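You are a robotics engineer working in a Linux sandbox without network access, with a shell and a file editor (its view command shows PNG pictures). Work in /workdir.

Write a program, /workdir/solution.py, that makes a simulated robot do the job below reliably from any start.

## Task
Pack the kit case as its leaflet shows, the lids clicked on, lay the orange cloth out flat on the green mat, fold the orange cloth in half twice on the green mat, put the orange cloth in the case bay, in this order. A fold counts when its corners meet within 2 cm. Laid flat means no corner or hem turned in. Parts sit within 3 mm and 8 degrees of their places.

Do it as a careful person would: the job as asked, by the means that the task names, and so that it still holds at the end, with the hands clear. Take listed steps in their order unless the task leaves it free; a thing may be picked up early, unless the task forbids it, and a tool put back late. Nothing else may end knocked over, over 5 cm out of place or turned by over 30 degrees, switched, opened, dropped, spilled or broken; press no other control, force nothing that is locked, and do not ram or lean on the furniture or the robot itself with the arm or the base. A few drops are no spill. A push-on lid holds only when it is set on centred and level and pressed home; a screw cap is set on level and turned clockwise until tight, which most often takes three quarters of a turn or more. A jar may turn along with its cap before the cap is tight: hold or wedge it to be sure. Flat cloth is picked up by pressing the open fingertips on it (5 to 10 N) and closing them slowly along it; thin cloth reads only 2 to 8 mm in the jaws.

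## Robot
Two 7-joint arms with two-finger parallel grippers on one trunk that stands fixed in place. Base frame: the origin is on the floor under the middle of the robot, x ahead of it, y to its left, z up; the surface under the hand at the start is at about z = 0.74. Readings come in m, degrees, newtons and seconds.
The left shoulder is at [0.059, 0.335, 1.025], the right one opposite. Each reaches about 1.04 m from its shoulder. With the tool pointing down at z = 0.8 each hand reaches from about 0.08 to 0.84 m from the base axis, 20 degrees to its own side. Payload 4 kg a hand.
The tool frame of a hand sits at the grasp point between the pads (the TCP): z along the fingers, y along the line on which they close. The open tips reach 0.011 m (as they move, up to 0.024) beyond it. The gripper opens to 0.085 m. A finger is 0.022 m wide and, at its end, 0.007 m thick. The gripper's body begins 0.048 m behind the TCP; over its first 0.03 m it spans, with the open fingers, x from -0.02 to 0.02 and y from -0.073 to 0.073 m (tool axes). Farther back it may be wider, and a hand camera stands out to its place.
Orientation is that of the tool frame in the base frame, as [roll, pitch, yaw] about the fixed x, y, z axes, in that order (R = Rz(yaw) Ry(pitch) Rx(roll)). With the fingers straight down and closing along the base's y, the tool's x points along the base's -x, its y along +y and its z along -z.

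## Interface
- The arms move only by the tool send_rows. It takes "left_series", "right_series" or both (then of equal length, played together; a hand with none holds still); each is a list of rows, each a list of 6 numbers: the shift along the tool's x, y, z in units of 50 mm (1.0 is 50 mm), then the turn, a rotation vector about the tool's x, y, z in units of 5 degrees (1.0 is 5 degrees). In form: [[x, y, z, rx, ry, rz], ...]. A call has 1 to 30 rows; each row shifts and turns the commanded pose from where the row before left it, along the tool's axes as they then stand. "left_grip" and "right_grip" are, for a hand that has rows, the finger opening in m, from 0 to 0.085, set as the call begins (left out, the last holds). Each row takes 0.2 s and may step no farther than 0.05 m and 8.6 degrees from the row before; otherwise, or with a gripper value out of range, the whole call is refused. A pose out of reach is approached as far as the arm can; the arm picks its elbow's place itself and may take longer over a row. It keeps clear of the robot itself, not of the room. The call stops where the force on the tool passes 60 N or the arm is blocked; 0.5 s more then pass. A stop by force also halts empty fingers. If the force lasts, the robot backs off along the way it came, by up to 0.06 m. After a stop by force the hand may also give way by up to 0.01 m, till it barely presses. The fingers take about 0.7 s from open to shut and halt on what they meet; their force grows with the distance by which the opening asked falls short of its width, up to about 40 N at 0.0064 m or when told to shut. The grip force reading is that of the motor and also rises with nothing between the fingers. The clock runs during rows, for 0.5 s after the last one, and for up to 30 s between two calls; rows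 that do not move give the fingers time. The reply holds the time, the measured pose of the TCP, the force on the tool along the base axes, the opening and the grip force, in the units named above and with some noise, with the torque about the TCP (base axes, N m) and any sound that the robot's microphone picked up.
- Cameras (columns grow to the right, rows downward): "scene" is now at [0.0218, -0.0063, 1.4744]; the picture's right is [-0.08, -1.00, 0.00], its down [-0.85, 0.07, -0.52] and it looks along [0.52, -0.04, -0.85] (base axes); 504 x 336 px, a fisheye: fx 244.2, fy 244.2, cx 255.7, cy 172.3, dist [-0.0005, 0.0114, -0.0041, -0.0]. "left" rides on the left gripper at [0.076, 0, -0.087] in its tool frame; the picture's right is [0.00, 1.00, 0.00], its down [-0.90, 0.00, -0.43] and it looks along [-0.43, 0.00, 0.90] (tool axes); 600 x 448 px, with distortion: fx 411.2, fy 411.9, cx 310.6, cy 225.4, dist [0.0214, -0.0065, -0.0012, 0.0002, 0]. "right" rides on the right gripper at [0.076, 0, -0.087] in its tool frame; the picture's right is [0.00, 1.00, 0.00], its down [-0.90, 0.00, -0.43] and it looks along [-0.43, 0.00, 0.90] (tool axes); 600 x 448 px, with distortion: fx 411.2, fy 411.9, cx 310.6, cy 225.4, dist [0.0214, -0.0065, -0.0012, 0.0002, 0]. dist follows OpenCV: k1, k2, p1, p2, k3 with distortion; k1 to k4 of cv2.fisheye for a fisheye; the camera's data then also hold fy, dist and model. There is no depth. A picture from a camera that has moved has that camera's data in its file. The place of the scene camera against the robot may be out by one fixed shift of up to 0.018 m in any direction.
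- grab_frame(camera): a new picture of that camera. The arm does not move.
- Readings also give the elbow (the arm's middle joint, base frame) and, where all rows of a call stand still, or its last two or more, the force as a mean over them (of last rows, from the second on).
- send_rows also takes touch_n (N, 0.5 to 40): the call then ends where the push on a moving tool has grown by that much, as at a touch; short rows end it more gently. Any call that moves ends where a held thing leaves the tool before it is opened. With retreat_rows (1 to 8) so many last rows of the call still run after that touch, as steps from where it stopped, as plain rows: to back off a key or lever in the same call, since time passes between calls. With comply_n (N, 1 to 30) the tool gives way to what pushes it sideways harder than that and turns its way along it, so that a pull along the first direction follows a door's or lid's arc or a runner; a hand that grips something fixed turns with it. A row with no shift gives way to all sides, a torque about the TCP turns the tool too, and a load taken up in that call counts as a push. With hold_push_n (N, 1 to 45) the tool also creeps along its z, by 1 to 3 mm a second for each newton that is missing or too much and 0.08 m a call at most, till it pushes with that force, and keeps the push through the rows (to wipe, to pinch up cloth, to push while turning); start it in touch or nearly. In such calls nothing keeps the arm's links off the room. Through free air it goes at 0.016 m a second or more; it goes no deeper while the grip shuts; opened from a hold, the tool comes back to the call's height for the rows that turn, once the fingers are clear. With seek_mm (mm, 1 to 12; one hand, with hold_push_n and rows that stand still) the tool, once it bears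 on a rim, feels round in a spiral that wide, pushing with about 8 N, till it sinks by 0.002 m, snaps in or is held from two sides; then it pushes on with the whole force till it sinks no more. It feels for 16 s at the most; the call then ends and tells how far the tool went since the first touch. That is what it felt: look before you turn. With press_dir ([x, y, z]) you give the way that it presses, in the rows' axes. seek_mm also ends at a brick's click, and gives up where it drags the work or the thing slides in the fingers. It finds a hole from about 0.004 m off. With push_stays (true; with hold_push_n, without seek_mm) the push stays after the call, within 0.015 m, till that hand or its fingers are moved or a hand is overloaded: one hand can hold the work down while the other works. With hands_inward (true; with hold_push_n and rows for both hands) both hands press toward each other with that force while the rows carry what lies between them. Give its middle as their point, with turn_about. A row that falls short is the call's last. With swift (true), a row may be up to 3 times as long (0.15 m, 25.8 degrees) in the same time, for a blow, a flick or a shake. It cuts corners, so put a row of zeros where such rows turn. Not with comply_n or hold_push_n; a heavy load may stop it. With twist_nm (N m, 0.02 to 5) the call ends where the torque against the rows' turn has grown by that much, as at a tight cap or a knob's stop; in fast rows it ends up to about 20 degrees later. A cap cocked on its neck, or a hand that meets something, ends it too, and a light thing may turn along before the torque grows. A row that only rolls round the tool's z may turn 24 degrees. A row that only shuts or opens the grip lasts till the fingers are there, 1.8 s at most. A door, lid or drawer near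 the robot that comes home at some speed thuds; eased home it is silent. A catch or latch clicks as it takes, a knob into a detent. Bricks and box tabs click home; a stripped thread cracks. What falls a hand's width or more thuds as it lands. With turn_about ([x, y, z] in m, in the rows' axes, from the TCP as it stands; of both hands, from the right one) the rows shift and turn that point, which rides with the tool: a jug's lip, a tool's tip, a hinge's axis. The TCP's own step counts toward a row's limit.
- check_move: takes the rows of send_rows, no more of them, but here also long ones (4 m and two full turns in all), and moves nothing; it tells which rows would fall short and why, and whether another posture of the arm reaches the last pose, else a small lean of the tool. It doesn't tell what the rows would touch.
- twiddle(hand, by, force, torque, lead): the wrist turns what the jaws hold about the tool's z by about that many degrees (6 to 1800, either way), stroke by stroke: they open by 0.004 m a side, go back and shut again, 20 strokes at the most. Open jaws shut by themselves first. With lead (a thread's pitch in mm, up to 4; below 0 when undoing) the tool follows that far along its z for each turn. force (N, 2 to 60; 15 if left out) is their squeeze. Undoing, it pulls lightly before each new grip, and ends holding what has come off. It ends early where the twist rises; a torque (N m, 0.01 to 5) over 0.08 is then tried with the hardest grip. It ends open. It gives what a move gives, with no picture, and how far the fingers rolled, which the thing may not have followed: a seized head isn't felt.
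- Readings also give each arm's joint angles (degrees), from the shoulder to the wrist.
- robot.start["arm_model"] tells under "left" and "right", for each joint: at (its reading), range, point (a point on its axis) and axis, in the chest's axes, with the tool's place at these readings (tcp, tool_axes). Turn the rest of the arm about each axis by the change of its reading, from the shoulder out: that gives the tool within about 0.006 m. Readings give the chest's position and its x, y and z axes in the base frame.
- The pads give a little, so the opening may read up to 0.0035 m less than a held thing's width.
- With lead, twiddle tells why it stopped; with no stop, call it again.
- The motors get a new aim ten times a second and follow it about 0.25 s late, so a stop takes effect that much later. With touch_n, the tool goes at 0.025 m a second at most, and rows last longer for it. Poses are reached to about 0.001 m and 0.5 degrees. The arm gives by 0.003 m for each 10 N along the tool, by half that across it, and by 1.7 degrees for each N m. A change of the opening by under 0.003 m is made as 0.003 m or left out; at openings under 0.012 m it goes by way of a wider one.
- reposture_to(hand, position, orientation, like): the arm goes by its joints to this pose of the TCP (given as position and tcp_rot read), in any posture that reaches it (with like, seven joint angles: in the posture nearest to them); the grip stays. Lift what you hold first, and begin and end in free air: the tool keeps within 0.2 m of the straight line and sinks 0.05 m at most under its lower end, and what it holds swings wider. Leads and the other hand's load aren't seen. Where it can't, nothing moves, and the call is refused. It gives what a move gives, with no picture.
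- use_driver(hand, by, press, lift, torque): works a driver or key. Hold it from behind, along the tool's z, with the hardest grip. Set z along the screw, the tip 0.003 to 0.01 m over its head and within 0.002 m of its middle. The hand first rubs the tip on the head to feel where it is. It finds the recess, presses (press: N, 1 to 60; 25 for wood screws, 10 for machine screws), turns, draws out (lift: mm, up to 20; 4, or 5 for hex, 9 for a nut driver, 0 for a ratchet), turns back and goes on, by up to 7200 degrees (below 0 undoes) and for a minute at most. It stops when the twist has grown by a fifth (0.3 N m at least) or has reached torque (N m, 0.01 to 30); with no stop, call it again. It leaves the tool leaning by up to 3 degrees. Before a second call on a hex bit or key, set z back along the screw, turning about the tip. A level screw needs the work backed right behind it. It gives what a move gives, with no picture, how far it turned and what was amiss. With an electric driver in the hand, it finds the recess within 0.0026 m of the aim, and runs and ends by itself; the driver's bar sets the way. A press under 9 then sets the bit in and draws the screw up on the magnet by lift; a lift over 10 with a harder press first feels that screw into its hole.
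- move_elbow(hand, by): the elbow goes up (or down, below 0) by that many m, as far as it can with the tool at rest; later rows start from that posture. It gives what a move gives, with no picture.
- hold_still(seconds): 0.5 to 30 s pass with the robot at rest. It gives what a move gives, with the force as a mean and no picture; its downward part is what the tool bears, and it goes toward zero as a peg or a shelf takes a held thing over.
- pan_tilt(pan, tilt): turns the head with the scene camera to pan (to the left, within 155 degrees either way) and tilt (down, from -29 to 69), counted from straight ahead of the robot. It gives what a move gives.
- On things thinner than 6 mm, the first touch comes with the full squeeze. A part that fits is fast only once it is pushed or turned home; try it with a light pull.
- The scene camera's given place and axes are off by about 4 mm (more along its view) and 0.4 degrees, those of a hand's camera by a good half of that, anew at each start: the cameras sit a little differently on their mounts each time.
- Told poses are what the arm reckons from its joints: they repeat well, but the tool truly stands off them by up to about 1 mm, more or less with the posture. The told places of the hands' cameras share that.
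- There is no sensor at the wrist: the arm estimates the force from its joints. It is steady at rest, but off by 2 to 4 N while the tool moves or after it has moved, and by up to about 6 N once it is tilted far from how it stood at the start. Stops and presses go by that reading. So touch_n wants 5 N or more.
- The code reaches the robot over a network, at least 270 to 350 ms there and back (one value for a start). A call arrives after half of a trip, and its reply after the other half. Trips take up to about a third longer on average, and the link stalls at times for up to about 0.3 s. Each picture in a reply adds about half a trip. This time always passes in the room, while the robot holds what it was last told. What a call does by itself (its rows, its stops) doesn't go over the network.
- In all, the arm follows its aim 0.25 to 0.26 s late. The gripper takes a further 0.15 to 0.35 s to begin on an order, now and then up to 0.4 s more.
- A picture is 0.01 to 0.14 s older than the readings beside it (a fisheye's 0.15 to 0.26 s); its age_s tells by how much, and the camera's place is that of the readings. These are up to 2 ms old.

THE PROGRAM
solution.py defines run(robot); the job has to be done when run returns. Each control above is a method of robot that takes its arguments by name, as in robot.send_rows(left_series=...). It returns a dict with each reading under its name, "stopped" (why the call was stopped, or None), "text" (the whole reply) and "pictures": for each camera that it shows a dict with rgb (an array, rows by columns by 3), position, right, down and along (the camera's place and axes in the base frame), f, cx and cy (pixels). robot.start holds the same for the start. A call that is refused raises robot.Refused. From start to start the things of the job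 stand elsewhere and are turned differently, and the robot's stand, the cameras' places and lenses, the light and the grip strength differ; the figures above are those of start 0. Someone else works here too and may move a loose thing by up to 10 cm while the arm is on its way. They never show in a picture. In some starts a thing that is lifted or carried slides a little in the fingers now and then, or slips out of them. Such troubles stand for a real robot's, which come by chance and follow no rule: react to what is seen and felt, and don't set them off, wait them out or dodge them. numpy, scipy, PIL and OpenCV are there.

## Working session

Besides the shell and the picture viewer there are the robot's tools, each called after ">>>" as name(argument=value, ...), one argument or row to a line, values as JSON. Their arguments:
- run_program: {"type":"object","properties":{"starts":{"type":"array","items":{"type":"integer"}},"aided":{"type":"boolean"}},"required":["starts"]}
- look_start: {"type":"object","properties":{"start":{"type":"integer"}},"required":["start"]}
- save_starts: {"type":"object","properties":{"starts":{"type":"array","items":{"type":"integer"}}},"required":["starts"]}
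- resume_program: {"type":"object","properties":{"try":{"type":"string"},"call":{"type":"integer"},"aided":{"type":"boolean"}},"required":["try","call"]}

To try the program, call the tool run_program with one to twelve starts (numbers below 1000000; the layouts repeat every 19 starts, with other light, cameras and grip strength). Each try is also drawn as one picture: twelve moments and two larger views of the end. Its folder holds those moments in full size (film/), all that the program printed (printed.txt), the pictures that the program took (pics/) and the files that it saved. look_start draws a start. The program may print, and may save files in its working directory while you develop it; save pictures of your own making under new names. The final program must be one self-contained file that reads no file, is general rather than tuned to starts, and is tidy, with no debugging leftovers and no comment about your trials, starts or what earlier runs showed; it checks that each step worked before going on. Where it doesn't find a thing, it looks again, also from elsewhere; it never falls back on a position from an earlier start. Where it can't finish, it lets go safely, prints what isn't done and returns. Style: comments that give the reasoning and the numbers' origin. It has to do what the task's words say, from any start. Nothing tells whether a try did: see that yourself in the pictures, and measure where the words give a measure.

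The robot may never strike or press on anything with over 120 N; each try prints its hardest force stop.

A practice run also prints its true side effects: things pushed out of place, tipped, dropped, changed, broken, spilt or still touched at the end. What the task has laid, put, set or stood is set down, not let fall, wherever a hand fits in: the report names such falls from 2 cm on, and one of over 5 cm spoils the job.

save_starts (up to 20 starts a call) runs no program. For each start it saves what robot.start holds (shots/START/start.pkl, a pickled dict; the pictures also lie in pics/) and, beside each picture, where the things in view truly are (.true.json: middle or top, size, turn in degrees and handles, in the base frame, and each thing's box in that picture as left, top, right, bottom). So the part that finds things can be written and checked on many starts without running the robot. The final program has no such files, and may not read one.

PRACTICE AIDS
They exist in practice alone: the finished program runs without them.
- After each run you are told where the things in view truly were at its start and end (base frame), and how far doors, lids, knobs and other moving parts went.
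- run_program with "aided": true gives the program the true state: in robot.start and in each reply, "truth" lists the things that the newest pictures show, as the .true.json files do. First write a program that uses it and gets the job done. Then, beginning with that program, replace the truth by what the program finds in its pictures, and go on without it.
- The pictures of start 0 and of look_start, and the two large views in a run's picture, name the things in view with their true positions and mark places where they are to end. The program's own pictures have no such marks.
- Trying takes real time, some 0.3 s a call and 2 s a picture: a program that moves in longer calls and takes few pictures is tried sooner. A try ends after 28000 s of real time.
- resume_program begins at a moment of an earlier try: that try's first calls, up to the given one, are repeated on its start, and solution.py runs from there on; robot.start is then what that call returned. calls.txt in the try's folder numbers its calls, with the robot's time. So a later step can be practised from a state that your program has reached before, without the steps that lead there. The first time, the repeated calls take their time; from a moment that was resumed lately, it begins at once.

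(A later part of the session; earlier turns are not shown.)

View /workdir/runs/051_start57/film.png

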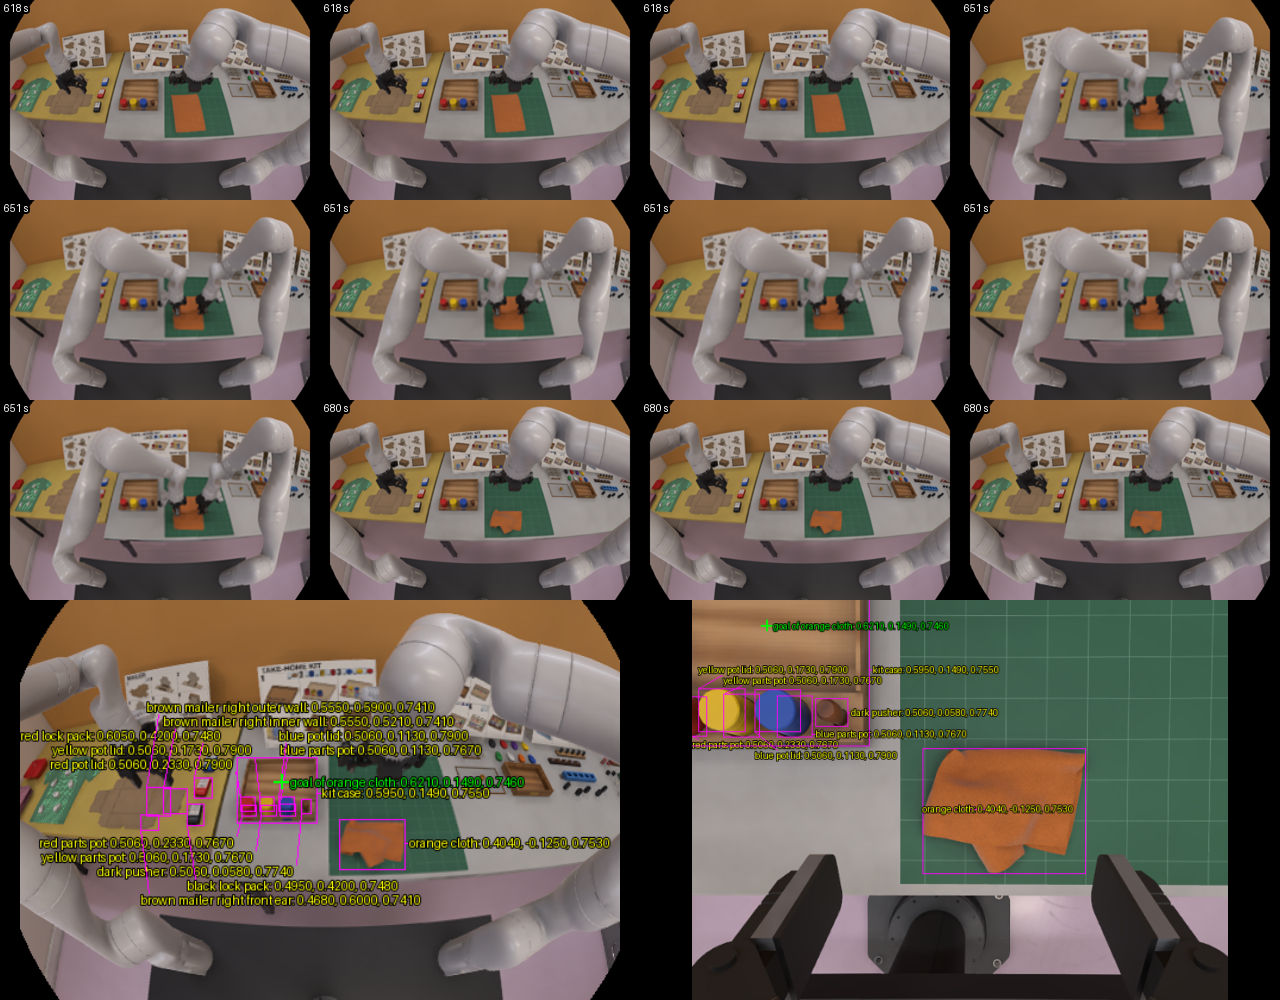

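```bash
cd /workdir; ls dev; cat dev/z4.py
```

```text
b1.py
cl.py
crops.py
ds.py
fixes.json
heaps.py
hook.py
kin.py
lib0.py
lib1.py
lib2.py
log.sh
m2.py
mk.py
mock.py
mont.py
off.py
pre.py
show.sh
sum.py
t.py
t1.py
t10.py
t11.py
t12.py
t13.py
t14.py
t15.py
t16.py
t17.py
t18.py
t2.py
t3.py
t4.py
t5.py
t6.py
t7.py
t8.py
t9.py
vw.py
x0.py
x1.py
x10.py
x11.py
x12.py
x13.py
x14.py
x15.py
x16.py
x2.py
x3.py
x4.py
x5.py
x6.py
x7.py
x8.py
x9.py
y1.py
y2.py
y3.py
y4.py
y5.py
y6.py
y7.py
z1.py
z2.py
z3.py
z4.py
z5.py
z6.py
def state():
    o=c.look(); s=o.sheet(); say('SHEET', round(o.area / CLOTH.prod(), 3), s.xy.round(4), round(s.yaw, 1), s.size.round(4), round(s.flaw, 4)); return o,s
def C(): eyes.look('scene'); return vec(*TRUTH['orange cloth']['own_corners'])
o,sheet=state()
along=wrap(sheet.yaw,180); across=along+90; way=heading(along)
arms.move({hand: reachable(hand, p) for hand, p in c.pair(sheet.xy, 0.90, NARROW + 0.04, across, 10).items()}, speed=0.24)
for F,opening,stages in [(9,.055,(.04,.025,.009)),(16,.055,(.009,)),(9,.04,(.009,)),(16,.04,(.009,)),(5,.04,(.009,)),(9,.055,(.009,)),(25,.055,(.009,))]:
    C0=C(); mid=C0[:,:2].mean(0)@way-sheet.xy@way
    spots=c.pair(sheet.xy+mid*way, TABLE, .07, across, 6)
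    arms.move({hand: shifted(p, z=0.02) for hand, p in spots.items()},dict.fromkeys(HANDS,opening))
    for hand, p in spots.items(): arms.go(hand, shifted(p, z=-0.01), speed=0.025, touch_n=5)
    arms.play({hand: [arms.pose(hand)] * 4 for hand in HANDS}, hold_push_n=F)
    out=[]
    def note():
        d=(C()-C0)[:,:2]@way*1000; out.append('w%.1f/%.1f far %.0f,%.0f near %.0f,%.0f'%(arms.width('left')*1e3,arms.width('right')*1e3,*-d[[0,3]],*d[[1,2]]))
    for w in stages:
        arms.hold(dict.fromkeys(spots, w), 2, hold_push_n=F); note()
    arms.hold(dict.fromkeys(spots, 0), 2); note()
    low={hand:arms.pose(hand) for hand in HANDS}
    arms.move({hand: shifted(p, z=0.015) for hand,p in low.items()}, speed=0.05); note(); eyes.look('right'); say('STOP')
    say('NOTE',F,opening,' | '.join(out))
    arms.move(low,speed=.05)
    arms.hold(dict.fromkeys(spots, opening+.005), 3, hold_push_n=9)
    arms.rise(HANDS,.79,speed=.1)
state()
```

```bash
cd /workdir && cat src/00_head.py src/10_motion.py
```

```text
"""Pack the kit case, then lay the cloth flat, fold it twice and stow it in the case's bay.

Lengths are in metres, angles in degrees, all in the base frame.  The sizes of the things are
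those of this kit and this cloth; where they are is always taken from the pictures.
"""
import contextlib
import functools
import itertools
from collections import namedtuple

import cv2
import numpy as np
from scipy.ndimage import gaussian_filter1d, maximum_filter1d
from scipy.optimize import least_squares
from scipy.spatial.transform import Rotation

TABLE = 0.74                                # height of the bench and of the thin mat on it
HANDS = ('left', 'right')
SIDE = {'left': 1, 'right': -1}


class Trouble(Exception):
    """A step did not go as meant; whoever catches this looks again and repeats it."""


def vec(*values):
    return np.array(values, float)


def norm(v):
    return np.linalg.norm(v, axis=-1)


def unit(v):
    return v / max(norm(v), 1e-9)


def heading(angle):
    return vec(np.cos(np.radians(angle)), np.sin(np.radians(angle)))


def bearing(v):
    return np.degrees(np.arctan2(v[1], v[0]))


def wrap(angle, period=360):
    return (angle + period / 2) % period - period / 2


def turned(points, angle):
    c, s = heading(angle)
    return np.asarray(points) @ np.array([[c, s], [-s, c]])


def at_height(points, z):
    points = np.asarray(points, float)
    return np.concatenate([points, np.broadcast_to(z, points.shape[:-1])[..., None]], -1)


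def circle(radius, count=36):
    return radius * heading(np.arange(count) * 360 / count).T


# ---------------------------------------------------------------------------------- motion
# A pose is (x, y, z, yaw, lean x, lean y).  x, y, z is the end of the shut fingers.  The hand
# camera stands out toward yaw + 180 and the jaws close along yaw + 90.  The lean tips the
# fingers from straight down toward that horizontal direction, by its length in degrees.

TIP = 0.024                                 # the shut fingertips beyond the TCP
WRIST = 0.3335                              # fingertips to wrist centre, from the arm model
ARM = 0.26, 0.715                           # shoulder to wrist: the elbow allows 0.23 to 0.735
SHOULDER = {hand: vec(0.059, 0.335 * SIDE[hand], 1.025) for hand in HANDS}
FINGERS_DOWN = np.diag([-1.0, 1.0, -1.0])
WIDE = 0.085
ROW_TIME = 0.2
ELBOW_UP = [0, 15, 0, 90, 0, 70, 0]         # the posture with every roll joint in mid-range


def pose(xy, z, yaw, lean=(0, 0)):
    return vec(xy[0], xy[1], z, yaw, lean[0], lean[1])


def shifted(p, xy=(0, 0), z=0.0):
    return p + vec(xy[0], xy[1], z, 0, 0, 0)


def tool_frame(p):
    """The TCP's place and axes at a pose."""
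    turn = Rotation.from_rotvec([p[5], -p[4], 0], degrees=True) \
        * Rotation.from_euler('z', p[3], degrees=True)
    axes = turn.as_matrix() @ FINGERS_DOWN
    return p[:3] - TIP * axes[:, 2], axes


def stretch_of(hand, p):
    return norm(p[:3] - WRIST * tool_frame(p)[1][:, 2] - SHOULDER[hand])


def reachable(hand, p, along=None):
    """The pose, leant from or to the shoulder (or along a given line) till the arm gets there."""
    p = p.copy()
    away = unit((p[:3] - SHOULDER[hand])[:2])
    if along is not None:
        away = along * np.sign(along @ away)
    for _ in range(100):
        stretch = stretch_of(hand, p)
        if ARM[0] <= stretch <= ARM[1]:
            break
        p[4:] += 0.5 * away * np.sign(stretch - ARM[1])
    return p


def yaw_room(hand, p):
    """Degrees left before the last joint ends, which it does with the camera under the forearm."""
    middle = 180 * SIDE[hand] + bearing(p[:3] - SHOULDER[hand])
    return 170 - abs(p[3] - middle)


def rows_between(a, b, speed):
    """How many rows a move takes at that speed and at 8 degrees a row, just under the limit."""
    step = b - a
    travel = norm(step[:3]) + TIP * np.radians(norm(step[4:]))
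    return max(travel / (speed * ROW_TIME), (abs(step[3]) + norm(step[4:])) / 8)


class Arms:
    """Moves the hands through poses.  Rows are worked out from the pose last read."""

    def __init__(self, robot):
        self.robot = robot
        self.readings = dict(robot.start)
        self.yaw = {hand: 0.0 for hand in HANDS}

    def frame(self, hand):
        turn = Rotation.from_euler('xyz', self.readings[hand + '_tcp_rot'], degrees=True)
        return vec(*self.readings[hand + '_position']), turn.as_matrix()

    def pose(self, hand):
        tcp, axes = self.frame(hand)
        lean = unit(axes[:2, 2]) * np.degrees(np.arccos(np.clip(-axes[2, 2], -1, 1)))
        upright = Rotation.from_rotvec([-lean[1], lean[0], 0], degrees=True).as_matrix() @ axes
        yaw = self.yaw[hand] + wrap(bearing(-upright[:, 0]) - self.yaw[hand])
        return vec(*(tcp + TIP * axes[:, 2]), yaw, *lean)

    def width(self, hand):
        return self.readings[hand + '_grip_width']

    def push(self, hand):
        return vec(*self.readings[hand + '_contact_force'])

    def call(self, control, **arguments):
        try:
            reply = getattr(self.robot, control)(**arguments)
        except self.robot.Refused as refusal:
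            raise Trouble(f'{control} was refused: {refusal}') from refusal
        self.readings.update(reply)
        return reply

    def play(self, paths, grips=None, **options):
        """One row per pose.  Any stop but the touch that was asked for is trouble."""
        series = {}
        for hand, path in paths.items():
            frames = [self.frame(hand)] + [tool_frame(p) for p in path]
            series[hand] = [
                [*(axes.T @ (next_tcp - tcp) / 0.05).round(6).tolist(),
                 *(Rotation.from_matrix(axes.T @ next_axes).as_rotvec(degrees=True) / 5)
                 .round(6).tolist()]
                for (tcp, axes), (next_tcp, next_axes) in zip(frames, frames[1:])]
        opening = {hand + '_grip': float(width) for hand, width in (grips or {}).items()}
        count = len(path)
        for first in range(0, count, 20):       # 20 rows turn less than half way round
            rows = {hand + '_series': series[hand][first:first + 20] for hand in paths}
            reply = self.call('send_rows', **rows, **opening, **options)
            opening = {}
            for hand in paths:
                self.yaw[hand] = self.pose(hand)[3]
            if reply['stopped']:
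                if 'seek_mm' in options or 'as much as was asked' in reply['stopped']:
                    return reply
                raise Trouble(reply['stopped'])
            if 'out of reach' in reply['text']:
                raise Trouble('a hand fell short of its pose')
        return reply

    def move(self, targets, grips=None, speed=0.2, settle=0, **options):
        """Straight to the targets; then so many still rows."""
        starts = {hand: self.pose(hand) for hand in targets}
        count = max(1, *(rows_between(starts[hand], targets[hand], speed) for hand in targets))
        shares = [*np.linspace(0, 1, int(np.ceil(count)) + 1)[1:], *[1] * settle]
        paths = {hand: [starts[hand] + share * (targets[hand] - starts[hand]) for share in shares]
                 for hand in targets}
        return self.play(paths, grips, **options)

    def go(self, hand, target, grip=None, **options):
        return self.move({hand: target}, None if grip is None else {hand: grip}, **options)

    def trace(self, hand, stops, speed):
        """Through these poses without a halt."""
        path = [self.pose(hand)]
        for stop in stops:
            path += list(np.linspace(path[-1], stop, int(rows_between(path[-1], stop, speed)) + 2)[1:])
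        return self.play({hand: path[1:] + path[-1:]})

    def hold(self, grips, rows=1, **options):
        """Set the fingers with the hands standing still.  A gripper may be late to begin, so wait
        till each has come to its opening or squeezes something.
        """
        ways = {hand: np.sign(width - self.width(hand)) for hand, width in grips.items()}
        for order in (grips, None, None, None):
            before = {hand: self.width(hand) for hand in grips}
            self.play({hand: [self.pose(hand)] * rows for hand in grips}, order, **options)
            if all((width - self.width(hand)) * ways[hand] < 0.002
                   or self.readings[hand + '_finger_force'] > (8 if abs(self.width(hand) - before[hand]) < 0.001 else 25)
                   for hand, width in grips.items()):
                break

    def rise(self, hands, z, **options):
        """Straight up to a height, if not there yet."""
        poses = {hand: self.pose(hand) for hand in hands}
        targets = {hand: reachable(hand, shifted(p, z=z - p[2]))
                   for hand, p in poses.items() if p[2] < z - 0.002}
        if targets:
            self.move(targets, **options)

    @staticmethod
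    def rest(hand):
        """Beside the work, high above it and out of the other arm's way."""
        return pose((0.40, 0.40 * SIDE[hand]), 1.0, 180 * SIDE[hand])

    def park(self, hands):
        self.rise(hands, 0.88)
        self.move({hand: self.rest(hand) for hand in hands}, {hand: WIDE for hand in hands})

    def unwind(self, hand):
        """To the resting pose by the joints, which also puts the elbow in its best place."""
        tcp, _ = tool_frame(self.rest(hand))
        self.call('reposture_to', hand=hand, position=tcp.tolist(), orientation=[180, 0, 0],
                  like=ELBOW_UP)
        self.yaw[hand] = 180.0 * SIDE[hand]

    def keep_posture(self, hand):
        """The arm picks its elbow's place itself and may swing it right over.  Call this at rest."""
        if abs(self.readings[hand + '_joint angles'][2]) > 60:
            self.unwind(hand)
```

```bash
cd /workdir && cat dev/z6.py; grep -E 'NOTE|SHEET|GRIP' runs/050_start57/log.txt runs/049*/log.txt runs/048*/log.txt runs/044*/log.txt runs/046*/log.txt | cut -c1-260; cat dev/crops.py; python dev/crops.py 050_start57 4 200,110,380,220 1.6 0:16
```

```text
def state():
    o=c.look(); s=o.sheet(); say('SHEET', round(o.area / CLOTH.prod(), 3), s.xy.round(4), round(s.yaw, 1), s.size.round(4), round(s.flaw, 4)); return o,s
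def C(): eyes.look('right'); return vec(*TRUTH['orange cloth']['own_corners'])
o,s=state(); way=heading(s.yaw); side=heading(s.yaw+90); L='left'
arms.go('right',reachable('right',pose(s.xy-side*.22,.86,-270,(0,40))))
for off,opening,mid,lift in [(0,.06,.03,.003),(-.08,.06,.03,0),(.08,.05,.024,.003),(-.04,.07,.036,.003),(.04,.06,.03,.006)]:
    xy=s.xy+off*way-side*(s.size[1]/2-.02)
    arms.move({'right':reachable('right',pose(xy-side*.10,.778,-270+s.yaw,40*side)),L:reachable(L,pose(xy,.80,270+s.yaw),side)})
    C0=C(); out=[]
    def note():
        d=(C()-C0)[:,:2]@way*1000; out.append('w%.1f/%.0fN far %.0f,%.0f near %.0f,%.0f'%(arms.width(L)*1e3,arms.readings['left_finger_force'],*-d[[0,3]],*d[[1,2]]))
    c.press_on({L:reachable(L,pose(xy,TABLE,270+s.yaw),side)},opening)
    arms.hold({L:mid},2,hold_push_n=PRESS); note()
    if lift: arms.go(L,shifted(arms.pose(L),z=lift+.0025))
    else: arms.hold({L:.009},2,hold_push_n=PRESS)
    arms.hold({L:0},2); note()
    low=arms.pose(L); arms.go(L,reachable(L,shifted(low,z=.03)),0,speed=.06); note()
    say('NOTE',off,opening,mid,lift,' | '.join(out))
    arms.go(L,pose(low[:2],.7435,low[3],low[4:]),speed=.06)
    arms.hold({L:opening+.004},3,hold_push_n=PRESS)
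    arms.rise([L],.79,speed=.1)
state()
runs/050_start57/log.txt:SHEET 0.516 [ 0.4668 -0.15  ] 3.5 [0.2594 0.1787] 0.0042
runs/050_start57/log.txt:NOTE 0 0.06 0.03 0.003 w29.6/0N far 19,18 near 20,18 | w4.4/15N far 36,36 near 45,37 | w4.4/14N far 41,39 near 51,42
runs/050_start57/log.txt:NOTE -0.08 0.06 0.03 0 w29.6/1N far -4,-3 near 13,19 | w4.1/10N far -4,-4 near 19,18 | w4.1/10N far -5,-4 near 18,23
runs/050_start57/log.txt:NOTE 0.08 0.05 0.024 0.003 w21.8/1N far 12,11 near -1,-2 | w3.7/43N far 25,24 near 1,-1 | w3.7/42N far 30,34 near 5,-0
runs/050_start57/log.txt:NOTE -0.04 0.07 0.036 0.003 w35.9/1N far 11,11 near 15,18 | w4.1/9N far 12,11 near 26,31 | w3.7/8N far 12,11 near 35,49
runs/050_start57/log.txt:NOTE 0.04 0.06 0.03 0.006 w29.2/2N far 5,6 near -0,-1 | w10.4/37N far 10,10 near 3,-1 | w10.0/36N far 23,19 near 1,-2
runs/050_start57/log.txt:SHEET 0.469 [ 0.4763 -0.1789] 4.9 [0.2401 0.1776] 0.0149
runs/049_start87/log.txt:SHEET 1.003 [ 0.6578 -0.1149] 0.3 [0.3533 0.2552] 0.0073
runs/049_start87/log.txt:SHEET 1.001 [ 0.6593 -0.1112] 0.9 [0.3524 0.2554] 0.0075
runs/049_start87/log.txt:GRIP [0.0024, 0.0024]
runs/049_start87/log.txt:SHEET 0.51 [ 0.6171 -0.0826] 88.7 [0.2591 0.1774] 0.0092
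runs/049_start87/log.txt:SHEET 0.511 [ 0.6537 -0.1143] 0.5 [0.2588 0.178 ] 0.0107
runs/049_start87/log.txt:GRIP [0.0038, 0.0109]
runs/049_start87/log.txt:SHEET 0.298 [ 0.5834 -0.0447] 87.0 [0.1776 0.1621] 0.0355
runs/048_start57/log.txt:SHEET 0.516 [ 0.4668 -0.15  ] 3.5 [0.2594 0.1787] 0.0042
runs/048_start57/log.txt:SHEET 0.504 [ 0.5056 -0.2145] -90.0 [0.2553 0.1768] 0.0055
runs/048_start57/log.txt:SHEET 0.506 [ 0.5042 -0.2146] -0.4 [0.2558 0.1775] 0.0059
runs/048_start57/log.txt:GRIP [0.0033, 0.0104]
runs/048_start57/log.txt:SHEET 0.267 [ 0.4489 -0.1378] 84.6 [0.1816 0.1327] 0.0071
runs/048_start57/log.txt:GRIP [0.0019]
runs/048_start57/log.txt:NOTE hang 536,-210,58 492,-195,80 441,-168,1 461,-178,1
runs/048_start57/log.txt:SHEET 0.293 [ 0.395  -0.1539] -5.4 [0.2071 0.1495] 0.0637
runs/044_start57/log.txt:SHEET 0.516 [ 0.467  -0.1499] 3.5 [0.2594 0.1787] 0.0039
runs/044_start57/log.txt:NOTE (7, 0.05, 0) w [0.0041, 0.0044] far top,bottom [-19. -17.] near [24. 21.] M [-0.16, -0.02] F [7.0, 6.0, 7.0, 7.0]
runs/044_start57/log.txt:NOTE (7, 0.05, 0.7) w [0.0096, 0.0085] far top,bottom [-20. -19.] near [19. 20.] M [0.03, 0.22] F [7.0, 7.0, 6.0, 8.0]
runs/044_start57/log.txt:NOTE (14, 0.05, 0.7) w [0.0081, 0.0096] far top,bottom [-17. -14.] near [26. 23.] M [0.31, 0.41] F [14.0, 14.0, 13.0, 14.0]
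runs/044_start57/log.txt:NOTE (7, 0.08, 0.7) w [0.0033, 0.007] far top,bottom [-38. -28.] near [33. 33.] M [0.17, 0.17] F [7.0, 6.0, 7.0, 7.0]
runs/044_start57/log.txt:NOTE (14, 0.08, -0.7) w [0.0033, 0.0059] far top,bottom [-35. -32.] near [33. 33.] M [-0.05, 0.14] F [12.0, 14.0, 14.0, 15.0]
runs/046_start57/log.txt:SHEET 0.516 [ 0.4668 -0.1498] 3.5 [0.2594 0.179 ] 0.0043
runs/046_start57/log.txt:NOTE 9 0.055 w38.1/36.6 far 8,8 near 11,11 | w24.4/24.1 far 15,15 near 17,17 | w6.3/10.0 far 24,19 near 27,21 | w3.3/4.1 far 24,19 near 31,22 | w3.3/4.1 far 25,20 near 32,23
runs/046_start57/log.txt:NOTE 16 0.055 w11.5/5.6 far 25,21 near 29,29 | w3.3/3.7 far 25,21 near 28,29 | w3.3/3.7 far 26,21 near 21,22
runs/046_start57/log.txt:NOTE 9 0.04 w7.0/8.1 far 12,12 near 19,18 | w3.7/3.7 far 14,13 near 20,18 | w3.7/3.7 far 19,16 near 17,15
runs/046_start57/log.txt:NOTE 16 0.04 w8.5/8.1 far 11,11 near 21,21 | w3.7/3.7 far 14,14 near 22,21 | w3.7/3.7 far 20,18 near 17,17
runs/046_start57/log.txt:NOTE 5 0.04 w6.3/6.7 far 14,13 near 18,17 | w3.3/3.7 far 17,15 near 17,16 | w3.3/3.7 far 21,19 near 18,16
runs/046_start57/log.txt:NOTE 9 0.055 w6.3/6.3 far 24,19 near 25,21 | w3.3/3.3 far 25,20 near 28,22 | w3.3/3.3 far 24,20 near 19,16
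runs/046_start57/log.txt:NOTE 25 0.055 w9.2/9.2 far 20,23 near 28,30 | w3.3/3.3 far 27,29 near 31,31 | w3.3/3.3 far 30,29 near 27,27
runs/046_start57/log.txt:SHEET 0.396 [ 0.471  -0.1518] 3.5 [0.2097 0.1733] 0.019
# dev/crops.py RUN cols x0,y0,x1,y1 scale [i:j] : the run's logged pictures, turned upright and cropped
exec(open('/workdir/dev/t.py').read())
F=eval('log(sys.argv[1])[%s]'%(sys.argv[5] if len(sys.argv)>5 else ':')); x0,y0,x1,y1=eval(sys.argv[3]); k=float(sys.argv[4]); ims=[]
for e in F:
    im=cv2.imread(e['file']+'.png')[::-1,::-1][y0:y1,x0:x1]; im=np.clip(im*(235/np.percentile(im,99)),0,255).astype(np.uint8)
    im=cv2.resize(im,None,fx=k,fy=k,interpolation=cv2.INTER_CUBIC); cv2.putText(im,str(e['n']),(3,14),0,.5,(0,255,255),1); ims.append(im)
mont(ims,int(sys.argv[2]),1,size=ims[0].shape[1::-1])
```

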